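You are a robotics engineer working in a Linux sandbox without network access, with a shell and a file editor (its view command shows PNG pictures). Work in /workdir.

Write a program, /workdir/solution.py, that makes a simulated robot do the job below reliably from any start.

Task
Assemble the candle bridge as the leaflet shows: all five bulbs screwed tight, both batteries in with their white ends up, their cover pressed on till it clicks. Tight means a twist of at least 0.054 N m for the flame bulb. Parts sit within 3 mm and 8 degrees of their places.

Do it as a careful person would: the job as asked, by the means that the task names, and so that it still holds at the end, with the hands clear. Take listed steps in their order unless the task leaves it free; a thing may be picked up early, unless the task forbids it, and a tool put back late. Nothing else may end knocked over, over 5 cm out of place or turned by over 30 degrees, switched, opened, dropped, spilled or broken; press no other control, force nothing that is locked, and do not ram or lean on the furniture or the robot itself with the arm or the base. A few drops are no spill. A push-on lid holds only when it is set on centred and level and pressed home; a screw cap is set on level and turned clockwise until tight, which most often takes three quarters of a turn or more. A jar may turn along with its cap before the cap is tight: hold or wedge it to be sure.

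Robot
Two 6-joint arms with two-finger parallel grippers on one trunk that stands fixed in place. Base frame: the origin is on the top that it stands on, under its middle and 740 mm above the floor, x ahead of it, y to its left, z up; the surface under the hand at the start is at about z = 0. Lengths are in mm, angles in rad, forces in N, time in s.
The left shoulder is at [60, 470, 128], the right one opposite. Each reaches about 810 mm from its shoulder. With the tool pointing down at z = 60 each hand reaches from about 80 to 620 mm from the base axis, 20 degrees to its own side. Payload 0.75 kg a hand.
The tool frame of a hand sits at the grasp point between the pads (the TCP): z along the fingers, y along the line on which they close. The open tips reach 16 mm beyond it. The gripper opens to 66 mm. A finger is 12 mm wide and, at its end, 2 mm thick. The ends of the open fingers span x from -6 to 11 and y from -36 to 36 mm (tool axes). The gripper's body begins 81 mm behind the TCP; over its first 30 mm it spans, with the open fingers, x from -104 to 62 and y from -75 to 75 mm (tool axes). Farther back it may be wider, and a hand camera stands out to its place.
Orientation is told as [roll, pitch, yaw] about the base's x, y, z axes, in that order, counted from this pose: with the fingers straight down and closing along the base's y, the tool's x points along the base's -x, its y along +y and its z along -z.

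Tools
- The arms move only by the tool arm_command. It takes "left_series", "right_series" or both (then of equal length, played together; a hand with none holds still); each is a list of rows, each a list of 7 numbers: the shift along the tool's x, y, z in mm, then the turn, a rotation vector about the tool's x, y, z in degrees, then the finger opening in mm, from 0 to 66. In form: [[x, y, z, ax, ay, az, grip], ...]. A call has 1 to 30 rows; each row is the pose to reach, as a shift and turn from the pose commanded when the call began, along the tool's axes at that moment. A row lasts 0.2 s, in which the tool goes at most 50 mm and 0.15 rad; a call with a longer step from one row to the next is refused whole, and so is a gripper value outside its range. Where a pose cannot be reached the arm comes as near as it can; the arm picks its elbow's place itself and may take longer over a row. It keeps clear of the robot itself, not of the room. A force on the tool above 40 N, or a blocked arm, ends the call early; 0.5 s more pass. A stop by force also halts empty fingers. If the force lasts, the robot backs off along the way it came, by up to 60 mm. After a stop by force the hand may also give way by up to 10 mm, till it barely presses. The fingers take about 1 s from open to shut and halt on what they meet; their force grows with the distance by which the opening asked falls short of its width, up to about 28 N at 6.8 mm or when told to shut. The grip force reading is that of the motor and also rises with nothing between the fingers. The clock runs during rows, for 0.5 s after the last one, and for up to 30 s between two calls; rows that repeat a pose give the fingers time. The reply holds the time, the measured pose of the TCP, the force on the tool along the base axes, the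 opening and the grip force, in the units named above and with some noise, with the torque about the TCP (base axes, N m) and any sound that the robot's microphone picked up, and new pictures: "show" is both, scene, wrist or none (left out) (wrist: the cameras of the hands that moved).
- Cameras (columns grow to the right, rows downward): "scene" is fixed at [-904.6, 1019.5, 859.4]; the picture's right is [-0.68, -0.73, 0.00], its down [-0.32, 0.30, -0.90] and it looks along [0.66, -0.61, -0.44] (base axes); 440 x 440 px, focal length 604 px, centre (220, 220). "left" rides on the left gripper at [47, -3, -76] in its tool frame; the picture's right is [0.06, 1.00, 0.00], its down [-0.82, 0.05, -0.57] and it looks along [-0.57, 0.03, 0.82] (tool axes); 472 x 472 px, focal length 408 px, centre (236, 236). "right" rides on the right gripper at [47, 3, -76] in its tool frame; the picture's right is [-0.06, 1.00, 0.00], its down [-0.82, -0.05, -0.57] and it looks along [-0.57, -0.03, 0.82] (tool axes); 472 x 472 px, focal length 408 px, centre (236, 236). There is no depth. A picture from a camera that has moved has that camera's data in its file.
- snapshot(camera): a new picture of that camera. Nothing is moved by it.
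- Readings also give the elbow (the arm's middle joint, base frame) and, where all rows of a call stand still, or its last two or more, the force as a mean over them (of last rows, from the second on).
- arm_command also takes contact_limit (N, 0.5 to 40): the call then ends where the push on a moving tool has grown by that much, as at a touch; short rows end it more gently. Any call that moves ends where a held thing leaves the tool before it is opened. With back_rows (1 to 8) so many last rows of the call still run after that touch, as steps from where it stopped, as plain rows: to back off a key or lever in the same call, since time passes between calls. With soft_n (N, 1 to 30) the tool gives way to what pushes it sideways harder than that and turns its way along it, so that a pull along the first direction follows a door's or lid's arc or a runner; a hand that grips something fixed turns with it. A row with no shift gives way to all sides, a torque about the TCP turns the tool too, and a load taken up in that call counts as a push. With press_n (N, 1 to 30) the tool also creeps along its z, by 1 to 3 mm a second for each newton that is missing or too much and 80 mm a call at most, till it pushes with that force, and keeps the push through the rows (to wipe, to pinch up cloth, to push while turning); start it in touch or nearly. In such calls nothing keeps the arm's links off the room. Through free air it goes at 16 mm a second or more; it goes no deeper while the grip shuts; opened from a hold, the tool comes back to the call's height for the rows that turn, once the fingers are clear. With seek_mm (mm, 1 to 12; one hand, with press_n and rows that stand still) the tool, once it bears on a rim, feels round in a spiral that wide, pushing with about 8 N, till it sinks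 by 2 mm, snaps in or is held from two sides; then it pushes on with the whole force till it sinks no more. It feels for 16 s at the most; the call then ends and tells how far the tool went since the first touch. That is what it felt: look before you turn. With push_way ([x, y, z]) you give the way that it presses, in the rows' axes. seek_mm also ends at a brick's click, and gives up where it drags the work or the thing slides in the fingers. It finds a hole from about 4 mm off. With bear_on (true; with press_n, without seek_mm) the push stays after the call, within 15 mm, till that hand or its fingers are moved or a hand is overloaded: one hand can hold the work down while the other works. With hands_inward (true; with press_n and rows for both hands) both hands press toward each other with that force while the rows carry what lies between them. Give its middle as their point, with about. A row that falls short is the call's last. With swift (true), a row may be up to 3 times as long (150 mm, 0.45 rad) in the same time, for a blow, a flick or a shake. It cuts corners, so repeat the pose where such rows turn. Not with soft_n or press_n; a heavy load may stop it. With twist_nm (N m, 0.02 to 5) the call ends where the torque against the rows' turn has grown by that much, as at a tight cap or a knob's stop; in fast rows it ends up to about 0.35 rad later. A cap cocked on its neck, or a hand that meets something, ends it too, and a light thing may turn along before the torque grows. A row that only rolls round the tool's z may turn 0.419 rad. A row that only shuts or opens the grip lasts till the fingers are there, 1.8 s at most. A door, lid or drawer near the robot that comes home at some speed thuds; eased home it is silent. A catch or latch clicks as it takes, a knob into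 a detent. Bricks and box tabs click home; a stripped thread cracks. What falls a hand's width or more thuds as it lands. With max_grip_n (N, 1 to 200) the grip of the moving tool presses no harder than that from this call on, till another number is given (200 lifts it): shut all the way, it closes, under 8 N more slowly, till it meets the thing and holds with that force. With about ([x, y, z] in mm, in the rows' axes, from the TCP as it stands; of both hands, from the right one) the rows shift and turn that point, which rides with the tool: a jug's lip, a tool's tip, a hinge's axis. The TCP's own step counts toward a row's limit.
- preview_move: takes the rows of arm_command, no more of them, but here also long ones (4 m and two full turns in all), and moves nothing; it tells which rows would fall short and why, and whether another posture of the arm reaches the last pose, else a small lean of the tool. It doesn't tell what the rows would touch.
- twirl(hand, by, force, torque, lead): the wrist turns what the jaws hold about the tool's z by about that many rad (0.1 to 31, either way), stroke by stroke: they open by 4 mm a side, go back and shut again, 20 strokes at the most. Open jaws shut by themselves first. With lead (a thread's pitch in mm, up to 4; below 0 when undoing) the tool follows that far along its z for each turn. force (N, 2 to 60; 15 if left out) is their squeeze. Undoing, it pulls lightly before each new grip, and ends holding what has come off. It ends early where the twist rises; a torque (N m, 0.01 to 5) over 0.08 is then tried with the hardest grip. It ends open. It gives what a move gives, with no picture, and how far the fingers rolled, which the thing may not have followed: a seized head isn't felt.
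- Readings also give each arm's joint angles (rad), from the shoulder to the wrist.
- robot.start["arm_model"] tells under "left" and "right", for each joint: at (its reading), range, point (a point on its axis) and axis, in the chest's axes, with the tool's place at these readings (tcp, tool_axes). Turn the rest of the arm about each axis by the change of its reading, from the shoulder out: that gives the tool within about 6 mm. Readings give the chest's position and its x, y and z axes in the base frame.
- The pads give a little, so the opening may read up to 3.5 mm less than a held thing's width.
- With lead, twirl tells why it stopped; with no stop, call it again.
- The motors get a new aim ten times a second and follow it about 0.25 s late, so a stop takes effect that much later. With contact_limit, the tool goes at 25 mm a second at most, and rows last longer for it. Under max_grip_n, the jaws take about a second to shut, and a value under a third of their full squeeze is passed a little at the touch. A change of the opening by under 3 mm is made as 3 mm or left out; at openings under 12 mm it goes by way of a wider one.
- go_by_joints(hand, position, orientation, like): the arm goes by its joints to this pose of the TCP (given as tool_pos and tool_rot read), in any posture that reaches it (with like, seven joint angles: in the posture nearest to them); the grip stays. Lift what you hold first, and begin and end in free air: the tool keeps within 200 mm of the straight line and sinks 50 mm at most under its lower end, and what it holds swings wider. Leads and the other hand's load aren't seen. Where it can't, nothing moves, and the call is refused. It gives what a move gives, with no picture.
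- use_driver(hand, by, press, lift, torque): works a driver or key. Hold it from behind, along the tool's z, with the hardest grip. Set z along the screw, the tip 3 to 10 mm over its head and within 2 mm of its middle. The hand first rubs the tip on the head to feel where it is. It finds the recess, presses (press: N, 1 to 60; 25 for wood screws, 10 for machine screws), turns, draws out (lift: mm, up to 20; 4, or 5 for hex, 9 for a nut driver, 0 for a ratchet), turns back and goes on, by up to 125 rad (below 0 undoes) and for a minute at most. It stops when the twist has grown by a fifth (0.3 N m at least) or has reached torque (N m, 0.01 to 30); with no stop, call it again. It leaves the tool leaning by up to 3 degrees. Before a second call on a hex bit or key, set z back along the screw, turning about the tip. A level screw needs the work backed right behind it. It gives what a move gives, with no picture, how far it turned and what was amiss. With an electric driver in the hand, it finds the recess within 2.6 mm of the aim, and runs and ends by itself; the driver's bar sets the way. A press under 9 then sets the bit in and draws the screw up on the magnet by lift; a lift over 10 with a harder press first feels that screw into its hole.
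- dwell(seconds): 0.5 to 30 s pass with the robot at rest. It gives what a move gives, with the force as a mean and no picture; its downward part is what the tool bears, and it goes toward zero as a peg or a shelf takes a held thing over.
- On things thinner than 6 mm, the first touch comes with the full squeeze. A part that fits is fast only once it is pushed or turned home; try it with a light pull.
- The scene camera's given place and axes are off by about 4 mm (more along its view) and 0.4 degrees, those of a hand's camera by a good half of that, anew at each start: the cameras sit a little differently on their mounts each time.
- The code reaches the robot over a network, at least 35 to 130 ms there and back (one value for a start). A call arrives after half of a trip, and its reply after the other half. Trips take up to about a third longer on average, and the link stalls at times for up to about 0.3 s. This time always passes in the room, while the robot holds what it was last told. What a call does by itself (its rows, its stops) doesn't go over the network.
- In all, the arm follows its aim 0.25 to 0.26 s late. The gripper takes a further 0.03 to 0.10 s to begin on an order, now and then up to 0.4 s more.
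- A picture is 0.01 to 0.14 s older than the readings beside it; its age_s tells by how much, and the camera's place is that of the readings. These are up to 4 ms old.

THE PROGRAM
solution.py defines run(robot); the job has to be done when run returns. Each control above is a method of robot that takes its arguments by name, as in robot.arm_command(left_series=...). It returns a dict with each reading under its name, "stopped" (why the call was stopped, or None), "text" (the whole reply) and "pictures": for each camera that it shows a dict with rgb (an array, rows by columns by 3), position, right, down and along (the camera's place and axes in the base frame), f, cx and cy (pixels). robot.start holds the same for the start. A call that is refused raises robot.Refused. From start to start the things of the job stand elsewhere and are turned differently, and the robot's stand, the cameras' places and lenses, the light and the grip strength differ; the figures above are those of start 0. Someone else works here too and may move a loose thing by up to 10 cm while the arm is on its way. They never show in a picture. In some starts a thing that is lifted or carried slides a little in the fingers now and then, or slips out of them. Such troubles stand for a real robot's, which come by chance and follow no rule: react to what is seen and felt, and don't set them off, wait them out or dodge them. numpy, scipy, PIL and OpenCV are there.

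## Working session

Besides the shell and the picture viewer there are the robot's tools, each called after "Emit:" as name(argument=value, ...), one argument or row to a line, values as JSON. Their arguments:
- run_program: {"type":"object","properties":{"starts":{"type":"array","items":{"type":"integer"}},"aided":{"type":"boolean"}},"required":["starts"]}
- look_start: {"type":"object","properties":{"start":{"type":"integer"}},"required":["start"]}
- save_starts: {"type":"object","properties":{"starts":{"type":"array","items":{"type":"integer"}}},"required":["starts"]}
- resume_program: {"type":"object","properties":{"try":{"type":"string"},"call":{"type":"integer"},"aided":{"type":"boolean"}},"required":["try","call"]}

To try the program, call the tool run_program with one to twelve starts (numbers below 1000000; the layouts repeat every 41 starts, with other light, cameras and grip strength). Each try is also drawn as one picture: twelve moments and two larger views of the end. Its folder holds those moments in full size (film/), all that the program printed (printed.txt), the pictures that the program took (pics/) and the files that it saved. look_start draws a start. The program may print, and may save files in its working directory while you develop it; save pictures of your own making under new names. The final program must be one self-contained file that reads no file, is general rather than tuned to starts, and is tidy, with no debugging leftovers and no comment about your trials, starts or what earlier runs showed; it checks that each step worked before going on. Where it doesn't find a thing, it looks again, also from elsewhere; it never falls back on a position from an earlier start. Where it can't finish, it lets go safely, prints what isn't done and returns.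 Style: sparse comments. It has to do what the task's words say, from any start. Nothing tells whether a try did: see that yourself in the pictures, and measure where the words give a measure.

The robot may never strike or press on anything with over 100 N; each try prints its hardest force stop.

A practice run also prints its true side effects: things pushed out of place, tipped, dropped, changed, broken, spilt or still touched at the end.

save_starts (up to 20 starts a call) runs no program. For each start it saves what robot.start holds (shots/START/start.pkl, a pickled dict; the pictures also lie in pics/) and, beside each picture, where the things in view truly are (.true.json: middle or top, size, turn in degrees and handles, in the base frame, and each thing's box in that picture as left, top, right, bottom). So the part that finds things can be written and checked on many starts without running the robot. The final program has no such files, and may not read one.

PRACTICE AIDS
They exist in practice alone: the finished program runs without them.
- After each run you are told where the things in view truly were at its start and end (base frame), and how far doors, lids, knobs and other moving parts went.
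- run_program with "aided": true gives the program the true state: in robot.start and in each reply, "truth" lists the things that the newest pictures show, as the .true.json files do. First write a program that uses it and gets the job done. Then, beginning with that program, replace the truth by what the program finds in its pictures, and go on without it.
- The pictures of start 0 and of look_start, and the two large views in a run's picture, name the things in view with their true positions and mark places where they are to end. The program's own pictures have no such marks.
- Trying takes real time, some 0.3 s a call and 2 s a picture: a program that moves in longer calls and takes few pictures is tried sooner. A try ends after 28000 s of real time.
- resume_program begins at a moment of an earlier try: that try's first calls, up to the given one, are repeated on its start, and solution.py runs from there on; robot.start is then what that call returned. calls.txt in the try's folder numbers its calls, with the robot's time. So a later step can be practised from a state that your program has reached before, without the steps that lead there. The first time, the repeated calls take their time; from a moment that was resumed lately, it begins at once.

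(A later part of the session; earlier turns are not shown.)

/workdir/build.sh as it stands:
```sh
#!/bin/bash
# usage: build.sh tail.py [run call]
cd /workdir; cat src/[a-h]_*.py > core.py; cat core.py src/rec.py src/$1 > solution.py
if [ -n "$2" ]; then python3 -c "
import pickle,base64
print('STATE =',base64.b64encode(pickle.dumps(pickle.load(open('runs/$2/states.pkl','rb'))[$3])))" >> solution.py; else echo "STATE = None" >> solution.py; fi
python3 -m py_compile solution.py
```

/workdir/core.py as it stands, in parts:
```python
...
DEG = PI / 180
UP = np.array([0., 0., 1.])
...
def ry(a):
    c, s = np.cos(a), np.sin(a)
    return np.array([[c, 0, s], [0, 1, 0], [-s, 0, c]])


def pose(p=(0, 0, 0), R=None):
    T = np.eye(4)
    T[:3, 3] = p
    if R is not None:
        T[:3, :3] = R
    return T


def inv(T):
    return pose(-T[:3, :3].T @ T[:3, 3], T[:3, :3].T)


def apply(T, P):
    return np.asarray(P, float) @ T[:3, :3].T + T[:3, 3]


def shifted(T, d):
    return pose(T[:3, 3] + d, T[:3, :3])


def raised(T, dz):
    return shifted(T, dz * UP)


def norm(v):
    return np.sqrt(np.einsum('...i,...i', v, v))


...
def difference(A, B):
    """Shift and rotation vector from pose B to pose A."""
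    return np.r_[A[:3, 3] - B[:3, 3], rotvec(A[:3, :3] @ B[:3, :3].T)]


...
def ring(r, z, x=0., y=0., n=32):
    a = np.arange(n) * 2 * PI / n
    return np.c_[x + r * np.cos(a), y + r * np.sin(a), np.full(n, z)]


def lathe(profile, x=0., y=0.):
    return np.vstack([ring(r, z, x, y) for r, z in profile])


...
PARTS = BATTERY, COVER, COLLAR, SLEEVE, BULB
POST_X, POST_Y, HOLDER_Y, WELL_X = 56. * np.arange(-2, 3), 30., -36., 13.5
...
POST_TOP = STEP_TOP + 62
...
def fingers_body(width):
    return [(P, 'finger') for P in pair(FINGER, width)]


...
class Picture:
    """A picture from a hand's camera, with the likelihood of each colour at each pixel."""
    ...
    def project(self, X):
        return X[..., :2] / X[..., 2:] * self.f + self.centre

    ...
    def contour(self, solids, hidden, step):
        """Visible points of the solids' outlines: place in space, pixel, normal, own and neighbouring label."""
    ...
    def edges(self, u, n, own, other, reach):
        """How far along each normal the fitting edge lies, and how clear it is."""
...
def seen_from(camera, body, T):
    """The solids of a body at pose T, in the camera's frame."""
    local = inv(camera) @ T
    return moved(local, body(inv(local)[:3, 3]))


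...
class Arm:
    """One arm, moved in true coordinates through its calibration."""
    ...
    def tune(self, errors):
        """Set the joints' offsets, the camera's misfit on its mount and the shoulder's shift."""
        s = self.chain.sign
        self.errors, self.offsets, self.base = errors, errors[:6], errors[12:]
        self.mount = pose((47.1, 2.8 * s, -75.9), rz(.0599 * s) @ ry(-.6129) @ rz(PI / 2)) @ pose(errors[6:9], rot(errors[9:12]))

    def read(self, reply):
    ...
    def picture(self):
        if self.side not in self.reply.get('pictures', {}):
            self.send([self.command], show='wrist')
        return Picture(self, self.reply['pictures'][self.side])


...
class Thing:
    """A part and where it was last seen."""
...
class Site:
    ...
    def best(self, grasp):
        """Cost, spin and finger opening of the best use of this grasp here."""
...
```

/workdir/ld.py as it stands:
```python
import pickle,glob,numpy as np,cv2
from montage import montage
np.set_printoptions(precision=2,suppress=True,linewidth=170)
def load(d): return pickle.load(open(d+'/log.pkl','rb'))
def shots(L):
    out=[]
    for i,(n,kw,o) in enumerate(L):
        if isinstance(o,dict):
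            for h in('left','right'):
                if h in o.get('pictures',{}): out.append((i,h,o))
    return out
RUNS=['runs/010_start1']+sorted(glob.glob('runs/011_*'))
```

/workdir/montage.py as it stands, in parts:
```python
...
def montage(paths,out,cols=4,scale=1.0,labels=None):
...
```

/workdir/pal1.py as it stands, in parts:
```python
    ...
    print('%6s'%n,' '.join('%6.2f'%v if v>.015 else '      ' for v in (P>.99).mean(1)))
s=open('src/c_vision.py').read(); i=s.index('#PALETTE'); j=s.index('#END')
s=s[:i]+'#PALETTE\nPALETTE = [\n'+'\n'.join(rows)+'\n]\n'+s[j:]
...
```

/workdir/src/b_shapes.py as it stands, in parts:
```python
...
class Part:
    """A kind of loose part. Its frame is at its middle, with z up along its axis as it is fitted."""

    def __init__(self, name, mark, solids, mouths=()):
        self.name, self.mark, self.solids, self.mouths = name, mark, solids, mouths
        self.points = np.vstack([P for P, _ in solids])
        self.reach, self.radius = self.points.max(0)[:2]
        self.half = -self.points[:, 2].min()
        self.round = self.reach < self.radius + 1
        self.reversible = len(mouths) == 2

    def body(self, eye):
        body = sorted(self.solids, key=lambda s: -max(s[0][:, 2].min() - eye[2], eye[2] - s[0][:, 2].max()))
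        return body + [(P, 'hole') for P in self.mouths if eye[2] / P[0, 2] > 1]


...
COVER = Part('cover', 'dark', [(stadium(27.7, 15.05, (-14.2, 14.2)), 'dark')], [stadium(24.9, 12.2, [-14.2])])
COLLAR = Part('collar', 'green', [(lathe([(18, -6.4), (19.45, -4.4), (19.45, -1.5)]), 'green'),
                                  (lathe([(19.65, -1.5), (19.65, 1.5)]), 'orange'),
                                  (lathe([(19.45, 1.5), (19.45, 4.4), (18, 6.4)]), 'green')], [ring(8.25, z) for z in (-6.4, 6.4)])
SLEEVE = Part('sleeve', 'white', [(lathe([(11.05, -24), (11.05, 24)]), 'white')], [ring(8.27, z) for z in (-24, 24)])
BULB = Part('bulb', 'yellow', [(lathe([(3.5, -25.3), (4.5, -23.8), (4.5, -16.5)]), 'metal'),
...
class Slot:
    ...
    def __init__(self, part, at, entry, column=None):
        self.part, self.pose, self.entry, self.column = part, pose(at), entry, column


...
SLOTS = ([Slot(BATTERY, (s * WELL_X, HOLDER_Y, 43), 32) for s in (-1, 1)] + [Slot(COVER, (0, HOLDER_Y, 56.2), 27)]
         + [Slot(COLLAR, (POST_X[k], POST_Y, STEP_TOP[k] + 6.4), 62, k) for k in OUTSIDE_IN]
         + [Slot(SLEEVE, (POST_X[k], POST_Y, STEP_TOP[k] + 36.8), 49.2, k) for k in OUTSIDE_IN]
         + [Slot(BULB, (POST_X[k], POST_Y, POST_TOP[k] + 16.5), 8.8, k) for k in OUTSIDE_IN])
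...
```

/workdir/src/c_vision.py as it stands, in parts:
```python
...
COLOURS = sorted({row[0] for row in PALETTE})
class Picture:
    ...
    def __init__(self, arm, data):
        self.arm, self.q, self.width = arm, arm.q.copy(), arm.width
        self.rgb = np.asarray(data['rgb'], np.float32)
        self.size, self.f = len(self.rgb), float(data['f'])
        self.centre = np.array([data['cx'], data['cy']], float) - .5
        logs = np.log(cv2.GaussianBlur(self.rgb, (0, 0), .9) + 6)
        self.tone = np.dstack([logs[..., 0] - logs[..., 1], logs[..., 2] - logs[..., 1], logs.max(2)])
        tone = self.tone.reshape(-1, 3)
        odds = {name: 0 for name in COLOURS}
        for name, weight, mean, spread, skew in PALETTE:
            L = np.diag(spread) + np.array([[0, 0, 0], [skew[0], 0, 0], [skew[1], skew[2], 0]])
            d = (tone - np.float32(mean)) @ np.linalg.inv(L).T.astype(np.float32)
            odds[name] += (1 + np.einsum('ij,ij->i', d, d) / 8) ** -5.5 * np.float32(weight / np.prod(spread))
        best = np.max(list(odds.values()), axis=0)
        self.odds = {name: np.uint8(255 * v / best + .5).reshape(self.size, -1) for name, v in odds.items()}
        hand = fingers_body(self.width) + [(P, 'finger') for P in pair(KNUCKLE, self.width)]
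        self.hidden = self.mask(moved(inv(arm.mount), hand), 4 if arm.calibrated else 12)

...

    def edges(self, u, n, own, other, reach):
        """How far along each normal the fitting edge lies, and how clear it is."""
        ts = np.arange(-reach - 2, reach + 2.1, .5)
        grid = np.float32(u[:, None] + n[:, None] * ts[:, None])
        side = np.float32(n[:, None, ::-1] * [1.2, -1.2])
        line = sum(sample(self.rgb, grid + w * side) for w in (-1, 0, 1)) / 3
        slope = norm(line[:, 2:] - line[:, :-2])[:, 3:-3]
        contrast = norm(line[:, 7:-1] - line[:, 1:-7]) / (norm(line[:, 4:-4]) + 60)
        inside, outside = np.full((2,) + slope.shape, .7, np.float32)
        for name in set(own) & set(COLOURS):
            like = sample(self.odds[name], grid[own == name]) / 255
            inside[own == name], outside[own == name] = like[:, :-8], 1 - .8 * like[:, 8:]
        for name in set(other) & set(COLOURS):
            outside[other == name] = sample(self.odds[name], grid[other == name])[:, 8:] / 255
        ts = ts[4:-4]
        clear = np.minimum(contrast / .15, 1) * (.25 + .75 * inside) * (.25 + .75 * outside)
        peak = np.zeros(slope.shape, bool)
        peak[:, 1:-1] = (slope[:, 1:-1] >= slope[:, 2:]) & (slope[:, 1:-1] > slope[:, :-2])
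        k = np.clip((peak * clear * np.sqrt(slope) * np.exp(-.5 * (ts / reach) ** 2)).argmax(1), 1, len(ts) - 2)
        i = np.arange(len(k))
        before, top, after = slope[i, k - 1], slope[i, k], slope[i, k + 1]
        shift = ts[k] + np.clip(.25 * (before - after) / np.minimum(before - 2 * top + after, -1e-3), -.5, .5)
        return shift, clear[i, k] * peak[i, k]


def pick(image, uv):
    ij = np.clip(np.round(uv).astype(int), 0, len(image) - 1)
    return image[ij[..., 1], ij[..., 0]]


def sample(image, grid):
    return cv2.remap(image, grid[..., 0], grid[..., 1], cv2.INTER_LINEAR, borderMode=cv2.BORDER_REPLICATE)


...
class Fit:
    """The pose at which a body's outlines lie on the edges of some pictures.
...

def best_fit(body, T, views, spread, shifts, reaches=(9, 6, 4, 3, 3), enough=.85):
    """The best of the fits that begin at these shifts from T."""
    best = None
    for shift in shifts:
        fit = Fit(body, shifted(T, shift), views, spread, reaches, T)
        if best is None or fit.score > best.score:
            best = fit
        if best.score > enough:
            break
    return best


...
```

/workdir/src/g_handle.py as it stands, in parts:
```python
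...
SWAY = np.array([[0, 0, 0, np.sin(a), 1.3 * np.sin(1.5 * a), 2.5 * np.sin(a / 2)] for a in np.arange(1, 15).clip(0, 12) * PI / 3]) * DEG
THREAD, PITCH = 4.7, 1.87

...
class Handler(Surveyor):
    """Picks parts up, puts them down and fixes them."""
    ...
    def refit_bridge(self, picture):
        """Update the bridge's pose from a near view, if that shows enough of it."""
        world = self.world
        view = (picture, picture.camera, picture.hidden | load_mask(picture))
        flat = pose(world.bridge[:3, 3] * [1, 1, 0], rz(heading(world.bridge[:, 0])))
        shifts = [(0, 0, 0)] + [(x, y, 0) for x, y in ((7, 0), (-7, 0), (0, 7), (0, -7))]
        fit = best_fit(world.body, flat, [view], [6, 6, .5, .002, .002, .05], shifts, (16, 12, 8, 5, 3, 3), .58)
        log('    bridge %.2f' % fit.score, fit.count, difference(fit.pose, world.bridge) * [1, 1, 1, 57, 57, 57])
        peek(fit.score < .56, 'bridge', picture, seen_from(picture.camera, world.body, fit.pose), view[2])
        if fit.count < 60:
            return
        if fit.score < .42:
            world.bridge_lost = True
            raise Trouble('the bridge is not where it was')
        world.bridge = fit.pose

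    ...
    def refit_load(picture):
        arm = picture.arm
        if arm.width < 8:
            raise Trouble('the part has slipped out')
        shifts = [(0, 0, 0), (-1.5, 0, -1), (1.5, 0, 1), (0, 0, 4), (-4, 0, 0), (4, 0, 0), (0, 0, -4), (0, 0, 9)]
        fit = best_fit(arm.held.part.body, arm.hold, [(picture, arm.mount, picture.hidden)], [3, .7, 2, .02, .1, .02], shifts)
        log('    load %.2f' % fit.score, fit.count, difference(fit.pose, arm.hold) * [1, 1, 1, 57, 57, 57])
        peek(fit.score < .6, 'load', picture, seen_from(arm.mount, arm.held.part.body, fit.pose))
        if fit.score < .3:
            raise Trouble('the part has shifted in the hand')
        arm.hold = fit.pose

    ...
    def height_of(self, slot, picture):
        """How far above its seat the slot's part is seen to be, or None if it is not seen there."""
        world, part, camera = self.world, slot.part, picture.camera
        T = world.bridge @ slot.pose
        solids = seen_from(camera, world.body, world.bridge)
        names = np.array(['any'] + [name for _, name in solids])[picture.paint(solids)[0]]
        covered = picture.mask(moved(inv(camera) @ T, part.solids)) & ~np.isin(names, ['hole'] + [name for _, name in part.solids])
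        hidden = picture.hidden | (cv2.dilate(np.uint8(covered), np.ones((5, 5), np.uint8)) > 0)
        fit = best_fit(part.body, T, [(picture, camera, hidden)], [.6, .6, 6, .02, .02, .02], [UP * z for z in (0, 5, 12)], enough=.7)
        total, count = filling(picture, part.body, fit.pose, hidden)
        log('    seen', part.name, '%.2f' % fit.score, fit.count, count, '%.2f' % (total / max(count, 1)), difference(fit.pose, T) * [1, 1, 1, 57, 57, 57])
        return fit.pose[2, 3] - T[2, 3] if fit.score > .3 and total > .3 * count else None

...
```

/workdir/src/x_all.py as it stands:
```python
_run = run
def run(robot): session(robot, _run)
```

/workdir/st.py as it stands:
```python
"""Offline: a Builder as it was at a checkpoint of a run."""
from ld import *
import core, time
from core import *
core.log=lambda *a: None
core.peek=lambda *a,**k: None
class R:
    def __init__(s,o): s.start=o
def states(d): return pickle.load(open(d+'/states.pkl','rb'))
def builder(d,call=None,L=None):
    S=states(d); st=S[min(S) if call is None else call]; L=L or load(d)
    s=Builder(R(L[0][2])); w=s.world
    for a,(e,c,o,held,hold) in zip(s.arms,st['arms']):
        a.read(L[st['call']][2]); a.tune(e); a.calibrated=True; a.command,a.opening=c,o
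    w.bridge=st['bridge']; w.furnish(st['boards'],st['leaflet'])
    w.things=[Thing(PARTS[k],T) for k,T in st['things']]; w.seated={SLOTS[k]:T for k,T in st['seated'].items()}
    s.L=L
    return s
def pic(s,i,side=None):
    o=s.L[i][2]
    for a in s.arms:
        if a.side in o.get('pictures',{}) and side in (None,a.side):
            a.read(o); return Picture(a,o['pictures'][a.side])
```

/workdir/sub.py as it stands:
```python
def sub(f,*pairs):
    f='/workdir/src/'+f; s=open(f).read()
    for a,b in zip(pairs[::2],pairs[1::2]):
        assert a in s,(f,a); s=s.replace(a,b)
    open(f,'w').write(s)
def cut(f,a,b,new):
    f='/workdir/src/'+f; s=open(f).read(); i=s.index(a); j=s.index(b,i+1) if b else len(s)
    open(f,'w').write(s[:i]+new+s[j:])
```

```bash
cd /workdir && sleep 60; cat o0.txt o1.txt; cat > lds.py <<'EOF'
from st import *
KN={'battery':'battery','cover':'battery cover','collar':'candle collar','sleeve':'candle sleeve','bulb':'flame bulb'}
PT={p.name:p for p in PARTS}
def records(pattern='runs/02[7-9]_*'):
    out=[]
    for f in sorted(glob.glob(pattern+'/loads.pkl')): out+=pickle.load(open(f,'rb'))
    return out
def picture_of(r):
    a=Arm(R(r['reply']),r['side']); a.tune(r['errors']); a.calibrated=True
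    return Picture(a,r['reply']['pictures'][r['side']])
def true_hold(r):
    """True place of the held part in the tool frame (by way of the bridge's true place), and its tilt."""
    tr=r['reply'].get('truth',[]); W=(r['tool']@r['hold'])[:3,3]
    c=[t for t in tr if t['name']==KN[r['part']] and norm(np.array(t['centre'])-W)<25]
    if not c: return None
    t=min(c,key=lambda t:norm(np.array(t['centre'])-W)); b=[t for t in tr if t['name']=='candle bridge']
    if not b: return None
    off=np.r_[r['bridge'][:2,3]-b[0]['centre'][:2],r['bridge'][2,3]]
    return apply(inv(r['tool']),np.array(t['centre'])+off),t['tilt']
EOF
cat > t.py <<'EOF'
from lds import *
for i,r in enumerate(records()):
    if r['part']!='collar': continue
    t=true_hold(r); W=r['tool']@r['hold']; P=r['tool']@r['prior']
    if t and (norm(difference(r['hold'],r['prior'])[:3])>2 or norm(r['hold'][:3,3]-t[0])>2.5):
      print(i,r['run'][5:],r['call'],'lean %.0f'%(r['lean']/DEG),'prior-true',r['prior'][:3,3]-t[0],'fit-true',r['hold'][:3,3]-t[0],'tilt prior %.0f fit %.0f true'%tuple(np.arccos(abs(X[2,2]))/DEG for X in (P,W)),t[1])
EOF
python3 t.py
```

```text
runs/027_start3 42 587 590
runs/027_start10 33 360 362
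runs/027_start11 39 527 529
runs/027_start13 37 424 426
runs/027_start14 53 636 638
11 027_start10 146 lean 20 prior-true [ 0.21 -0.18 -0.47] fit-true [-2.42  0.45  2.95] tilt prior 0 fit 1 true 5
14 027_start10 184 lean 20 prior-true [ 1.8  -0.31 -4.24] fit-true [ 0.05 -0.28 -0.48] tilt prior 0 fit 2 true 2
42 027_start11 153 lean -10 prior-true [-0.05  0.79  2.97] fit-true [0.61 0.77 0.54] tilt prior 0 fit 1 true 0
46 027_start11 204 lean 10 prior-true [ 0.06  0.56 -0.02] fit-true [-3.49  0.74  0.66] tilt prior 0 fit 26 true 0
47 027_start11 205 lean 10 prior-true [-2.63  1.53 -0.62] fit-true [ 0.29  1.34 -0.71] tilt prior 0 fit 25 true 26
81 027_start13 140 lean -10 prior-true [-1.36 -1.31 -2.06] fit-true [-1.42 -1.28 -2.33] tilt prior 1 fit 1 true 1
83 027_start13 157 lean 10 prior-true [-1.31 -0.09  1.14] fit-true [-1.79 -0.09  2.12] tilt prior 0 fit 2 true 0
86 027_start13 177 lean 10 prior-true [ 0.61 -0.93  0.53] fit-true [-2.73 -0.55  4.95] tilt prior 0 fit 1 true 1
124 027_start14 201 lean 10 prior-true [-0.21 -0.31 -0.18] fit-true [-3.34 -0.09  0.19] tilt prior 0 fit 25 true 1
125 027_start14 207 lean 10 prior-true [-3.45 -0.05 -0.01] fit-true [ 0.3  -0.27 -1.91] tilt prior 0 fit 1 true 1
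126 027_start14 225 lean 20 prior-true [-37.82 -64.37 -14.12] fit-true [-37.77 -64.36 -14.36] tilt prior 0 fit 0 true 0
127 027_start14 228 lean 20 prior-true [-3.41 76.16 -1.46] fit-true [-3.56 76.19 -1.28] tilt prior 0 fit 0 true 0
128 027_start14 244 lean 0 prior-true [ 0.62  0.65 -1.08] fit-true [-0.43  0.72  1.05] tilt prior 0 fit 2 true 0
172 027_start3 143 lean 10 prior-true [ 1.35 -1.79 -1.64] fit-true [ 1.57 -1.83 -1.26] tilt prior 0 fit 2 true 0
```

```bash
cd /workdir && cat >> lds.py <<'EOF'
def overlay(p,solids,s=1,hidden=None,draw=True):
    im=cv2.resize(p.rgb[:,:,::-1].astype(np.uint8),None,fx=s,fy=s,interpolation=cv2.INTER_CUBIC)
    X,u,n,own,other=p.contour(solids,p.hidden if hidden is None else hidden,3)
    if len(u) and draw:
      sh,cl=p.edges(u,n,own,other,2.5)
      for a,e,c in zip(u,sh,cl): cv2.circle(im,tuple(np.int32((a*s+(s-1)/2)*16)),14,(0,255,0) if abs(e)<.8 and c>.15 else (255,0,255),-1,16,4)
    return im
def show(r,T,s=2,rad=110,draw=True,p=None):
    p=p or picture_of(r); im=overlay(p,seen_from(p.arm.mount,PT[r['part']].body,T),s,draw=draw)
    u=np.clip(p.project(apply(inv(p.arm.mount),r['prior'][:3,3])),rad,471-rad).astype(int)*s
    return im[u[1]-rad*s:u[1]+rad*s,u[0]-rad*s:u[0]+rad*s]
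EOF
cat > t.py <<'EOF'
from lds import *
Rr=records(); ims=[]
for i in (11,46,86):
    r=Rr[i]; ims+=[show(r,r['prior'],draw=False),show(r,r['prior']),show(r,r['hold'])]
montage(ims,'v/m.png',3)
EOF
python3 t.py
```

```text
(no output)
```

View /workdir/v/m.png

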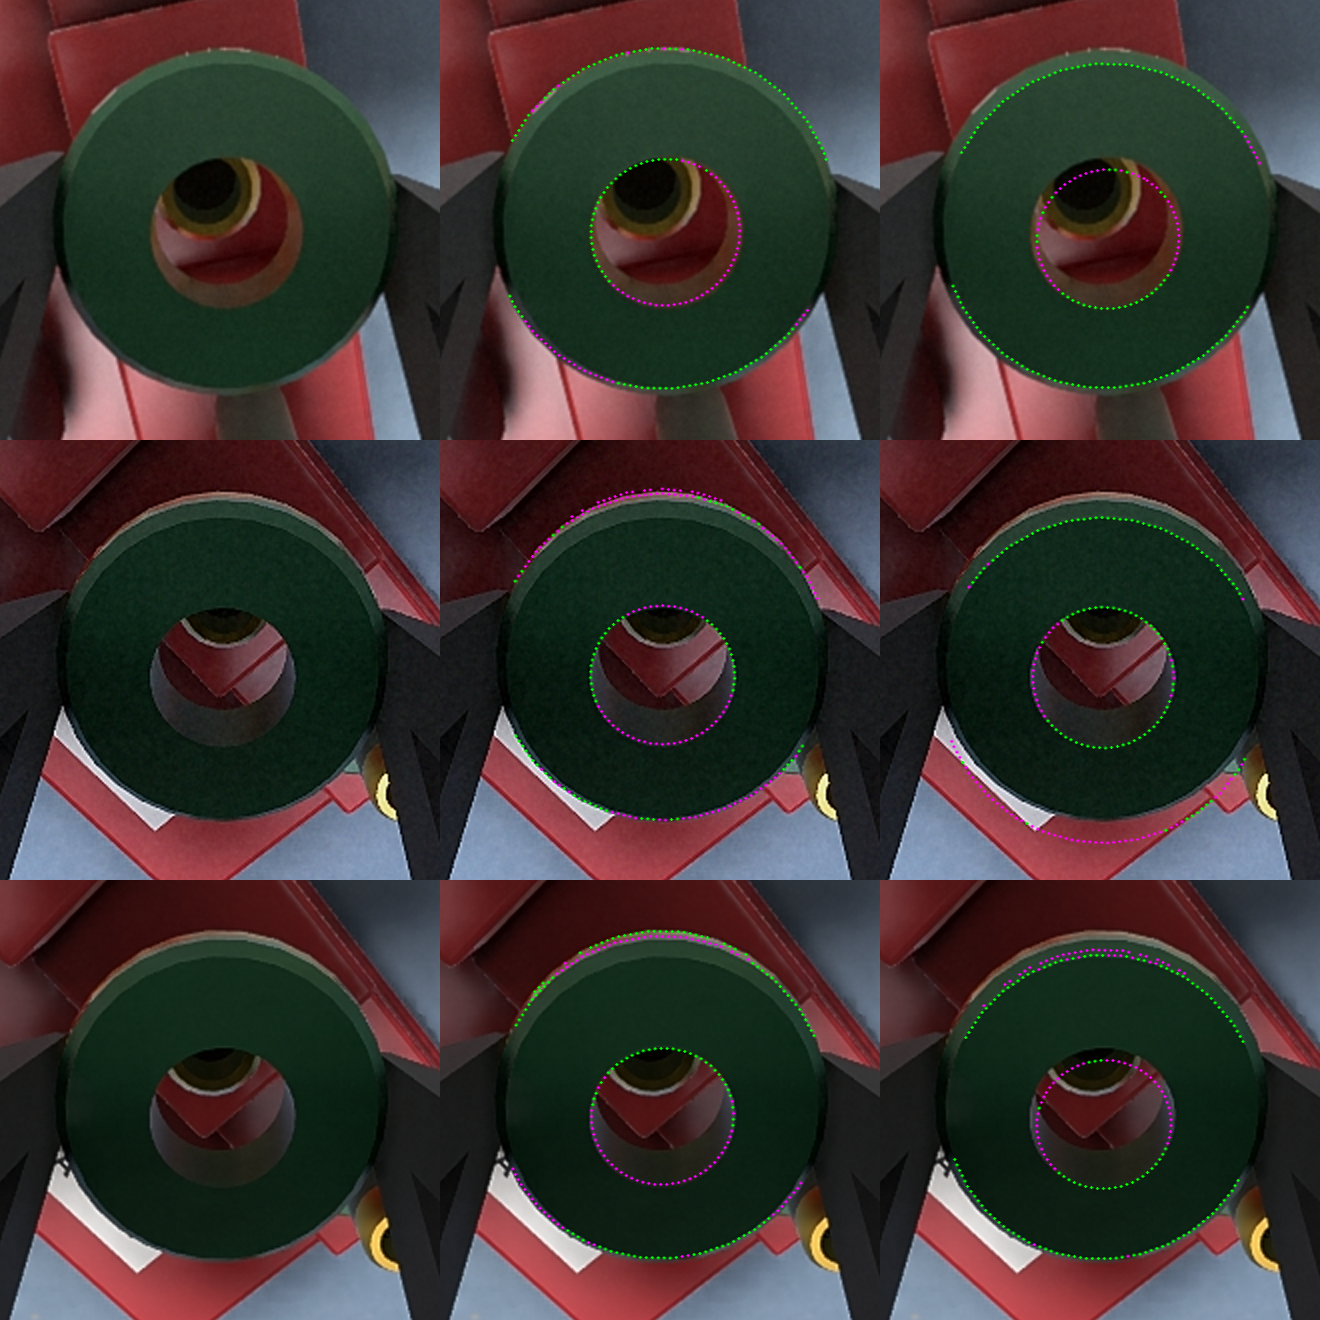

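```bash
cd /workdir && python3 - <<'EOF'
from sub import *
sub('c_vision.py','''        hand = fingers_body(self.width)''','''        self.odds['face'] = self.odds['green']
        hand = fingers_body(self.width)''','''set(own) & set(COLOURS)''','''set(own) & set(self.odds)''','set(other) & set(COLOURS)','set(other) & set(self.odds)')
EOF
./build.sh x_all.py; cat > t.py <<'EOF'
from lds import *
Rr=[r for r in records() if r['part']=='collar']
D=[]
for r in Rr:
    t=true_hold(r)
    if t and norm(r['prior'][:3,3]-t[0])<2 and t[1]<4: D.append((picture_of(r),r['prior'],r))
D=D[::2]; print(len(D))
def model(rh,rf,c,ro,rs,hs,h=6.4,face=True):
    sol=[(lathe([(rf,-h),(ro,c-h),(ro,-hs)]),'green'),(lathe([(rs,-hs),(rs,hs)]),'orange'),(lathe([(ro,hs),(ro,h-c),(rf,h)]),'green')]
    def body(eye):
        b=sorted(sol,key=lambda s:-max(s[0][:,2].min()-eye[2],eye[2]-s[0][:,2].max())); z=h*np.sign(eye[2])
        return b+[(ring(rf,z),'face')]*face+[(ring(rh,z),'hole')]
    return body
def ev(x,face=True):
    b=model(*x,face=face); F=[Fit(b,T,[(p,p.arm.mount,p.hidden)],[3,.7,2,.02,.1,.02],(5,3,2.5,2.5)) for p,T,r in D]
    d=np.array([difference(f.pose,T) for f,(p,T,r) in zip(F,D)])*[1,1,1,57,57,57]
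    return np.mean([f.score for f in F]),d.mean(0),d.std(0)
x=np.array([8.25,18,2,19.45,19.65,1.5]); print(ev(x,False)); best=ev(x); print(best)
for step in (.25,.12):
  for k in range(6):
    for sg in (1,-1):
        while True:
            y=x.copy(); y[k]+=sg*step*(2 if k in(2,5) else 1); e=ev(y)
            if e[0]>best[0]: x,best=y,e
            else: break
  print(x,best,flush=True)
EOF
timeout 560 python3 t.py
```

```text
20
(np.float64(0.7831552037806536), array([ 0.05, -0.01,  0.06,  0.04,  0.54, -0.02]), array([0.31, 0.06, 0.58, 0.44, 1.46, 0.27]))
(np.float64(0.8150058902292848), array([ 0.06, -0.01, -0.13,  0.13,  0.37,  0.02]), array([0.32, 0.06, 0.6 , 0.47, 1.62, 0.36]))
[ 8.25 18.    2.   19.45 19.4   1.5 ] (np.float64(0.8255724550900133), array([ 0.04, -0.01, -0.11,  0.13,  0.26,  0.02]), array([0.31, 0.05, 0.55, 0.47, 1.65, 0.32]))
[ 8.37 18.    2.24 19.57 19.52  1.5 ] (np.float64(0.8641931244202196), array([-0.13,  0.  ,  0.1 ,  0.12, -0.4 ,  0.04]), array([0.33, 0.05, 0.49, 0.52, 1.52, 0.36]))
```

```bash
cd /workdir && cat o1.txt; python3 - <<'EOF'
s=open('t.py').read()
s=s.replace("if t and norm(r['prior'][:3,3]-t[0])<2 and t[1]<4:","if r['call']>Rr[0]['call']*0 and (t is None or (norm(r['prior'][:3,3]-t[0])<2 and t[1]<4)):")
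s=s.replace("x=np.array([8.25,18,2,19.45,19.65,1.5]); print(ev(x,False))","x=np.array([8.35,17.95,2.24,19.5,19.5,1.5,6.4])").replace("for step in (.25,.12)","for step in (.1,.05)").replace("range(6)","(0,1,2,4,5,6)").replace("in(2,5)","in(2,5,6)")
open('t.py','w').write(s)
EOF
timeout 560 python3 t.py
```

```text
runs/027_start13 37 424 426
runs/027_start14 53 636 638
25
(np.float64(0.8533835548095443), array([-0.12,  0.01,  0.04,  0.21, -0.07,  0.03]), array([0.32, 0.05, 0.58, 0.4 , 1.52, 0.54]))
[ 8.35 17.95  2.44 19.5  19.4   1.7   7.  ] (np.float64(0.8629807610263919), array([-0.34,  0.01,  0.69,  0.13, -0.47,  0.01]), array([0.22, 0.04, 0.43, 0.36, 1.14, 0.51]))
[ 8.35 17.95  2.54 19.5  19.45  1.7   7.  ] (np.float64(0.8650492961296117), array([-0.34,  0.02,  0.66,  0.09, -0.6 ,  0.01]), array([0.22, 0.03, 0.44, 0.33, 0.98, 0.52]))
```

```bash
cd /workdir && python3 - <<'EOF'
from sub import *
sub('b_shapes.py','''    def __init__(self, name, mark, solids, mouths=()):
        self.name, self.mark, self.solids, self.mouths = name, mark, solids, mouths
''','''    def __init__(self, name, mark, solids, mouths=(), faces=()):
        self.name, self.mark, self.solids, self.mouths, self.faces = name, mark, solids, mouths, faces
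''','''        return body + [(P, 'hole') for P in self.mouths if eye[2] / P[0, 2] > 1]
''','''        ends = [(P, 'face') for P in self.faces if norm(eye) < 125] + [(P, 'hole') for P in self.mouths]
        return body + [(P, colour) for P, colour in ends if eye[2] / P[0, 2] > 1]
''','STEP_TOP[k] + 6.4','STEP_TOP[k] + 6.5','STEP_TOP[k] + 36.8), 49.2','STEP_TOP[k] + 37), 49')
cut('b_shapes.py',"COLLAR = Part(","SLEEVE = Part(","""COLLAR = Part('collar', 'green', [(lathe([(17.95, -6.5), (19.5, -4.2), (19.5, -1.6)]), 'green'),
                                  (lathe([(19.5, -1.6), (19.5, 1.6)]), 'orange'),
                                  (lathe([(19.5, 1.6), (19.5, 4.2), (17.95, 6.5)]), 'green')],
              [ring(8.35, z) for z in (-6.5, 6.5)], [ring(17.95, z) for z in (-6.5, 6.5)])
""")
sub('c_vision.py','''def best_fit(body, T, views, spread, shifts, reaches=(9, 6, 4, 3, 3), enough=.85):
    """The best of the fits that begin at these shifts from T."""
    best = None
    for shift in shifts:
        fit = Fit(body, shifted(T, shift), views, spread, reaches, T)
        if best is None or fit.score > best.score:
            best = fit
        if best.score > enough:
            break
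    return best
''','''def best_fit(body, T, views, spread, starts, reaches=(9, 6, 4, 3, 3), enough=.8):
    """The best of the fits that begin at these poses; of equally good ones, the nearest to T."""
    best, merit = None, -np.inf
    for start in starts:
        fit = Fit(body, start, views, spread, reaches, T)
        value = fit.score - min(.06 * norm(difference(fit.pose, T) / spread), .15)
        if value > merit:
            best, merit = fit, value
        if merit > enough:
            break
    return best
''')
sub('g_handle.py','''        shifts = [(0, 0, 0)] + [(x, y, 0) for x, y in ((7, 0), (-7, 0), (0, 7), (0, -7))]
        fit = best_fit(world.body, flat, [view], [6, 6, .5, .002, .002, .05], shifts, (16, 12, 8, 5, 3, 3), .58)
''','''        starts = [shifted(flat, (x, y, 0)) for x, y in ((0, 0), (7, 0), (-7, 0), (0, 7), (0, -7))]
        fit = best_fit(world.body, flat, [view], [6, 6, .5, .002, .002, .05], starts, (16, 12, 8, 5, 3, 3), .5)
''','''        shifts = [(0, 0, 0), (-1.5, 0, -1), (1.5, 0, 1), (0, 0, 4), (-4, 0, 0), (4, 0, 0), (0, 0, -4), (0, 0, 9)]
        fit = best_fit(arm.held.part.body, arm.hold, [(picture, arm.mount, picture.hidden)], [3, .7, 2, .02, .1, .02], shifts)
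''','''        starts = [pose((x, 0, z), ry(turn)) @ arm.hold for x, z, turn in SLIDES]
        fit = best_fit(arm.held.part.body, arm.hold, [(picture, arm.mount, picture.hidden)], [3, .7, 2, .02, .1, .02], starts)
''','[UP * z for z in (0, 5, 12)], enough=.7','[raised(T, z) for z in (0, 5, 12)], enough=.6',
'THREAD, PITCH','''SLIDES = [(0, 0, 0), (-1.5, -1, 0), (1.5, 1, 0), (0, 4, 0), (-4, 0, 0), (4, 0, 0), (0, -4, 0), (0, 9, 0), (-3, 0, .3), (3, 0, -.3)]
THREAD, PITCH''')
EOF
./build.sh x_all.py; cat > t.py <<'EOF'
from lds import *
import sys
Rr=records()
class H: pass
for i,r in enumerate(Rr):
    if r['part']!=sys.argv[1]: continue
    t=true_hold(r); p=picture_of(r); a=p.arm; a.held=Thing(PT[r['part']],pose()); a.hold=r['prior'].copy()
    sc=[]; core.log=lambda *x: sc.append(x)
    try: Handler.refit_load(p)
    except Trouble as e: print(i,e)
    s=float(sc[0][0].split()[1]); d=difference(a.hold,r['prior']); W=r['tool']@a.hold
    if s<.72 or norm(d[:3])>1.5 or norm(d[3:])>.05 or (t and norm(a.hold[:3,3]-t[0])>2.5):
        print(i,r['run'][5:],r['call'],'lean %.0f'%(r['lean']/DEG),'score',s,sc[0][1],'moved',d[:3].round(1),'fit-true',t and (a.hold[:3,3]-t[0]).round(1),'tilt %.0f'%(np.arccos(abs(W[2,2]))/DEG),t and t[1])
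EOF
python3 t.py collar > o0.txt & python3 t.py bulb; wait; cat o0.txt
```

```text
27 027_start10 294 lean 0 score 0.86 68 moved [ 0.4 -0.1  2. ] fit-true None tilt 1 None
31 027_start10 355 lean 0 score 0.63 60 moved [2.1 0.1 0.7] fit-true [1.7 0.3 1.5] tilt 3 1
32 027_start10 359 lean 0 score 0.9 64 moved [-1.6 -0.2  0.4] fit-true [ 2.4  4.6 -0.3] tilt 3 4
60 027_start11 333 lean 0 score 0.81 76 moved [-0.6  0.   1.4] fit-true None tilt 0 None
71 027_start11 523 lean 0 score 0.73 75 moved [ 1.6 -0.   0.2] fit-true [ 2.5 -0.9 -1.3] tilt 5 0
102 027_start12 371 lean 0 score 0.8 62 moved [ 0.5 -0.1 -0.6] fit-true [ 2.2 -1.2  0.2] tilt 0 0
104 027_start12 380 lean 0 score 0.64 66 moved [ 0.4 -0.2  0.3] fit-true [ 0.5 -0.6 -0.8] tilt 1 0
107 027_start12 448 lean 0 score 0.53 56 moved [2.8 0.6 1.3] fit-true [3.5 2.2 0.6] tilt 5 0
111 027_start12 555 lean 38 score 0.82 47 moved [-0.1  0.1  0.3] fit-true None tilt 4 None
113 027_start12 562 lean 38 score 0.89 48 moved [ 0.8 -0.1 -1.7] fit-true None tilt 9 None
114 027_start12 566 lean 38 score 0.72 50 moved [ 0.6 -0.1 -1.7] fit-true None tilt 1 None
119 027_start12 591 lean 38 score 0.9 49 moved [ 0.4 -0.1 -1.5] fit-true None tilt 7 None
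152 027_start13 355 lean 0 score 0.69 73 moved [ 1.  -0.1 -1.1] fit-true [ 0.7  0.9 -0.9] tilt 0 0
155 027_start13 406 lean 0 score 0.71 66 moved [ 0.9 -0.1 -0.7] fit-true [-1.1  0.  -0.8] tilt 1 0
156 027_start13 423 lean 0 score 0.8 66 moved [ 0.3 -0.  -0.1] fit-true [12.6 44.7 -0.7] tilt 0 0
202 027_start14 604 lean 10 score 0.58 48 moved [1.  0.  0.6] fit-true [ 1.4 -0.2 -0.4] tilt 1 0
203 027_start14 606 lean 10 score 0.59 47 moved [-3.5 -0.3 -1.2] fit-true [ 3.5 -2.5 -0.8] tilt 1 6
204 027_start14 612 lean 10 score 0.6 52 moved [ 0.5  0.5 -0.9] fit-true [ 2.1  0.3 -1.5] tilt 7 6
205 027_start14 618 lean 10 score 0.83 50 moved [-1.3 -0.2  0.8] fit-true [ 0.6 -0.4 -1.3] tilt 2 2
206 027_start14 622 lean 10 score 0.6 52 moved [ 1.1 -0.4 -0.4] fit-true [ 1.5 -0.7 -1.9] tilt 2 0
207 027_start14 624 lean 10 score 0.82 50 moved [-3.1 -0.1 -0.8] fit-true [ 4.9 -1.2 -0.8] tilt 3 3
209 027_start14 634 lean 10 score 0.67 56 moved [ 3.5 -0.2 -0.8] fit-true [ 4.9 -0.1 -1.8] tilt 3 0
236 027_start3 287 lean 0 score 0.84 68 moved [ 0.5  0.1 -1.6] fit-true None tilt 0 None
241 027_start3 350 lean 0 score 0.69 64 moved [-0.3 -0.1  0.9] fit-true None tilt 0 None
242 027_start3 404 lean 0 score 0.84 70 moved [ 0.  -0.1 -1.5] fit-true [ 1.4 -0.7 -0.9] tilt 1 1
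245 027_start3 454 lean 38 score 0.66 46 moved [ 0.5 -0.  -0.4] fit-true [-0.2  0.7 -2.5] tilt 3 2
248 027_start3 520 lean -135 score 0.81 98 moved [0.1 0.  0.3] fit-true [ 0.9 -0.8 -3.1] tilt 89 91
249 027_start3 534 lean 38 score 0.83 46 moved [ 0.3 -0.1 -0.1] fit-true [ 1.7  1.2 -0.1] tilt 5 0
251 027_start3 540 lean 38 score 0.71 46 moved [-0.3  0.  -0. ] fit-true [ 0.7 -0.2  0.4] tilt 1 0
10 027_start10 145 lean 20 score 0.69 315 moved [ 0.1 -0.1 -0. ] fit-true [ 0.2  0.8 -0.5] tilt 4 0
14 027_start10 184 lean 20 score 0.94 327 moved [-1.8  0.   3.9] fit-true [-0.  -0.3 -0.3] tilt 3 2
40 027_start11 134 lean 10 score 0.91 292 moved [-0.3 -0.   0.7] fit-true [-0.2  0.  -0.6] tilt 3 2
42 027_start11 153 lean -10 score 0.82 362 moved [ 0.8 -0.  -2.6] fit-true [0.7 0.8 0.4] tilt 0 0
47 027_start11 205 lean 10 score 0.85 266 moved [ 2.7 -0.2  0.1] fit-true [ 0.1  1.3 -0.5] tilt 24 26
48 027_start11 226 lean 20 score 0.7 319 moved [-0.2  0.   0.9] fit-true [0.5 1.  0.8] tilt 4 0
49 027_start11 227 lean 20 score 0.94 321 moved [ 0.1 -0.  -1.5] fit-true [ 1.1 -0.2 -0.4] tilt 4 4
80 027_start12 135 lean -10 score 0.82 371 moved [ 2.1  0.  -3.3] fit-true [ 1.   0.1 -0.6] tilt 1 0
129 027_start13 140 lean -10 score 0.84 350 moved [ 0.1  0.1 -0.4] fit-true [-1.3 -1.3 -2.5] tilt 1 1
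131 027_start13 157 lean 10 score 0.84 259 moved [-0.6 -0.   0.6] fit-true [-1.9 -0.1  1.8] tilt 0 0
135 027_start13 206 lean 0 score 0.65 320 moved [-0.8  0.1  0.4] fit-true [-0.5 -0.1  0.2] tilt 2 1
136 027_start13 207 lean 0 score 0.66 324 moved [ 0.3 -0.1 -0.6] fit-true [-1.4 -0.7  0.2] tilt 0 2
167 027_start14 165 lean -10 score 0.8 384 moved [ 0.9  0.  -1.6] fit-true [ 0.4 -0.2 -0.6] tilt 1 1
173 027_start14 207 lean 10 score 0.97 348 moved [ 3.7 -0.2 -1.7] fit-true [ 0.2 -0.3 -1.7] tilt 1 1
174 027_start14 225 lean 20 score 0.89 347 moved [-0.1  0.   0. ] fit-true [-37.9 -64.3 -14.1] tilt 1 0
175 027_start14 228 lean 20 score 0.97 347 moved [-0.2  0.   0.3] fit-true [-3.6 76.2 -1.2] tilt 0 0
176 027_start14 244 lean 0 score 0.59 347 moved [-0.6  0.   1.3] fit-true [0.1 0.7 0.2] tilt 1 0
177 027_start14 245 lean 0 score 0.6 354 moved [ 0.5  0.  -0.8] fit-true [-0.9  0.1  0.9] tilt 1 2
220 027_start3 143 lean 10 score 0.85 259 moved [ 0.1 -0.   0.1] fit-true [ 1.4 -1.8 -1.5] tilt 1 0
225 027_start3 182 lean 20 score 0.93 333 moved [ 0.1  0.  -1.5] fit-true [ 0.9  0.5 -0.6] tilt 4 4
```

```bash
cd /workdir && cat > t.py <<'EOF'
from lds import *
Rr=records(); ims=[]
for i in (31,107,200,202,203,209):
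    r=Rr[i]; ims+=[show(r,r['prior'],draw=False,rad=85),show(r,r['hold'],rad=85)]
montage(ims,'v/m.png',4)
EOF
python3 t.py
```

```text
(no output)
```

View /workdir/v/m.png

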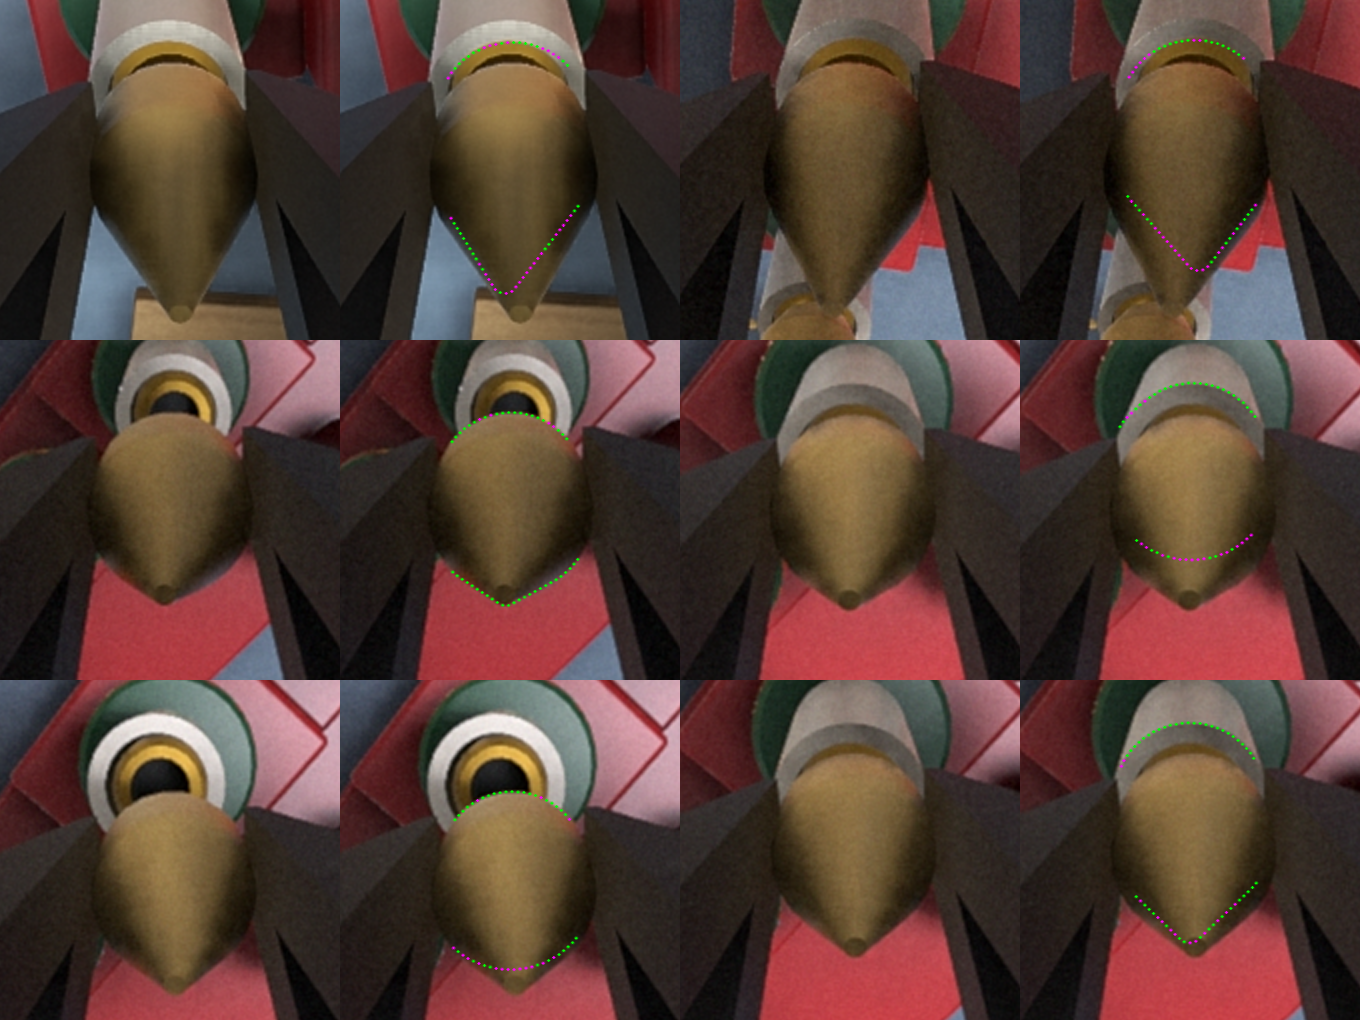

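```bash
cd /workdir && python3 - <<'EOF'
from sub import *
cut('c_vision.py','    def edges(self','def pick(image','''    def edges(self, u, n, own, other, reach):
        """How far along each normal the fitting edge lies, and how clear it is."""
        ts = np.arange(-reach - 3, reach + 3.1, .5)
        grid = np.float32(u[:, None] + n[:, None] * ts[:, None])
        side = np.float32(n[:, None, ::-1] * [1.2, -1.2])
        line = sum(sample(self.rgb, grid + w * side) for w in (-1, 0, 1)) / 3
        slope = norm(line[:, 2:] - line[:, :-2])
        shading, slope = np.minimum(slope[:, :-10], slope[:, 10:]), slope[:, 5:-5]
        contrast = norm(line[:, 9:-3] - line[:, 3:-9]) / (norm(line[:, 6:-6]) + 60)
        inside, outside = np.full((2,) + slope.shape, .7, np.float32)
        for name in set(own) & set(self.odds):
            like = sample(self.odds[name], grid[own == name]) / 255
            inside[own == name], outside[own == name] = like[:, 2:-10], 1 - .8 * like[:, 10:-2]
        for name in set(other) & set(self.odds):
            outside[other == name] = sample(self.odds[name], grid[other == name])[:, 10:-2] / 255
        ts = ts[6:-6]
        sharp = np.clip(1.5 - 2 * shading / (slope + 1e-3), 0, 1)
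        clear = np.minimum(contrast / .15, 1) * sharp * (.25 + .75 * inside) * (.25 + .75 * outside)
        peak = np.zeros(slope.shape, bool)
        peak[:, 1:-1] = (slope[:, 1:-1] >= slope[:, 2:]) & (slope[:, 1:-1] > slope[:, :-2])
        k = np.clip((peak * clear * np.sqrt(slope) * np.exp(-.5 * (ts / reach) ** 2)).argmax(1), 1, len(ts) - 2)
        i = np.arange(len(k))
        before, top, after = slope[i, k - 1], slope[i, k], slope[i, k + 1]
        shift = ts[k] + np.clip(.25 * (before - after) / np.minimum(before - 2 * top + after, -1e-3), -.5, .5)
        return shift, clear[i, k] * peak[i, k]


''')
EOF
./build.sh x_all.py; (python3 replay.py runs/027_start15 > o1.txt 2>&1 &); cat > t.py <<'EOF'
from lds import *
Rr=[r for r in records() if r['part']=='bulb']
D=[]
for k,r in enumerate(Rr):
    W=r['tool']@r['prior']; h=min(abs(W[2,3]-z-16.5) if norm((inv(r['bridge'])@W)[:2,3]-(x,POST_Y))<9 else 99 for x,z in zip(POST_X,POST_TOP))
    first=k==0 or Rr[k-1]['call']!=r['call']-1
    if h>15 and norm(difference(r['hold'],r['prior'])[3:])<.04 and not (r['run'].endswith('14') and r['call']>600): D.append((picture_of(r),r['hold'],r))
print(len(D),[int(r['lean']/DEG) for _,_,r in D])
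def model(x):
    r0,r1,z1,r2,z2,r3,z3,r4=x
    sol=[(lathe([(3.5, -25.3), (4.5, -23.8), (4.5, -16.5)]), 'metal'),(lathe([(r0,-16.5),(r1,z1),(r2,z2),(r3,z3),(r4,25.4)]),'yellow')]
    return Part('bulb','yellow',sol).body
def ev(x):
    b=model(x); F=[Fit(b,T,[(p,p.arm.mount,p.hidden)],[3,.7,2,.02,.1,.02],(5,3,2.5,2.5),step=2) for p,T,r in D]
    d=np.array([difference(f.pose,T) for f,(p,T,r) in zip(F,D)])*[1,1,1,57,57,57]
    return np.mean([f.score for f in F]),d.mean(0),d.std(0)
x=np.array([6.8,9.15,-10.2,9.4,2.5,5.2,14,1]); best=ev(x); print(best)
for step in (.2,.1):
  for k in (5,7,3,4,1,2,0):
    for sg in (1,-1):
        while True:
            y=x.copy(); y[k]+=sg*step*(4 if k in(2,4,6) else 1); e=ev(y)
            if e[0]>best[0]+.001: x,best=y,e
            else: break
  print(x,best,flush=True)
EOF
timeout 560 python3 t.py
```

```text
49 [0, 0, 0, 0, 0, 0, 0, 0, 0, 0, 0, 0, 0, 0, 0, 0, 0, 0, 0, 0, 38, 38, 38, 38, 0, 0, 0, 0, 0, 0, 0, 0, 0, 0, 0, 0, 0, 10, 10, 0, 0, 0, 0, 0, 0, 38, 38, -135, 38]
(np.float64(0.8167480321009882), array([-0.04, -0.  ,  0.1 , -0.  ,  0.1 ,  0.01]), array([0.08, 0.02, 0.17, 0.09, 0.13, 0.05]))
[  6.8    9.55 -11.     9.2    2.5    5.    14.     1.  ] (np.float64(0.8288960941331391), array([-0.58, -0.02,  0.22,  0.01, -0.89, -0.01]), array([0.46, 0.03, 0.53, 0.11, 1.06, 0.07]))
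[  6.8    9.55 -11.     9.3    2.1    5.    14.     1.  ] (np.float64(0.8332044885536267), array([-0.5 , -0.02,  0.08,  0.01, -1.07, -0.01]), array([0.4 , 0.02, 0.44, 0.11, 1.15, 0.05]))
```

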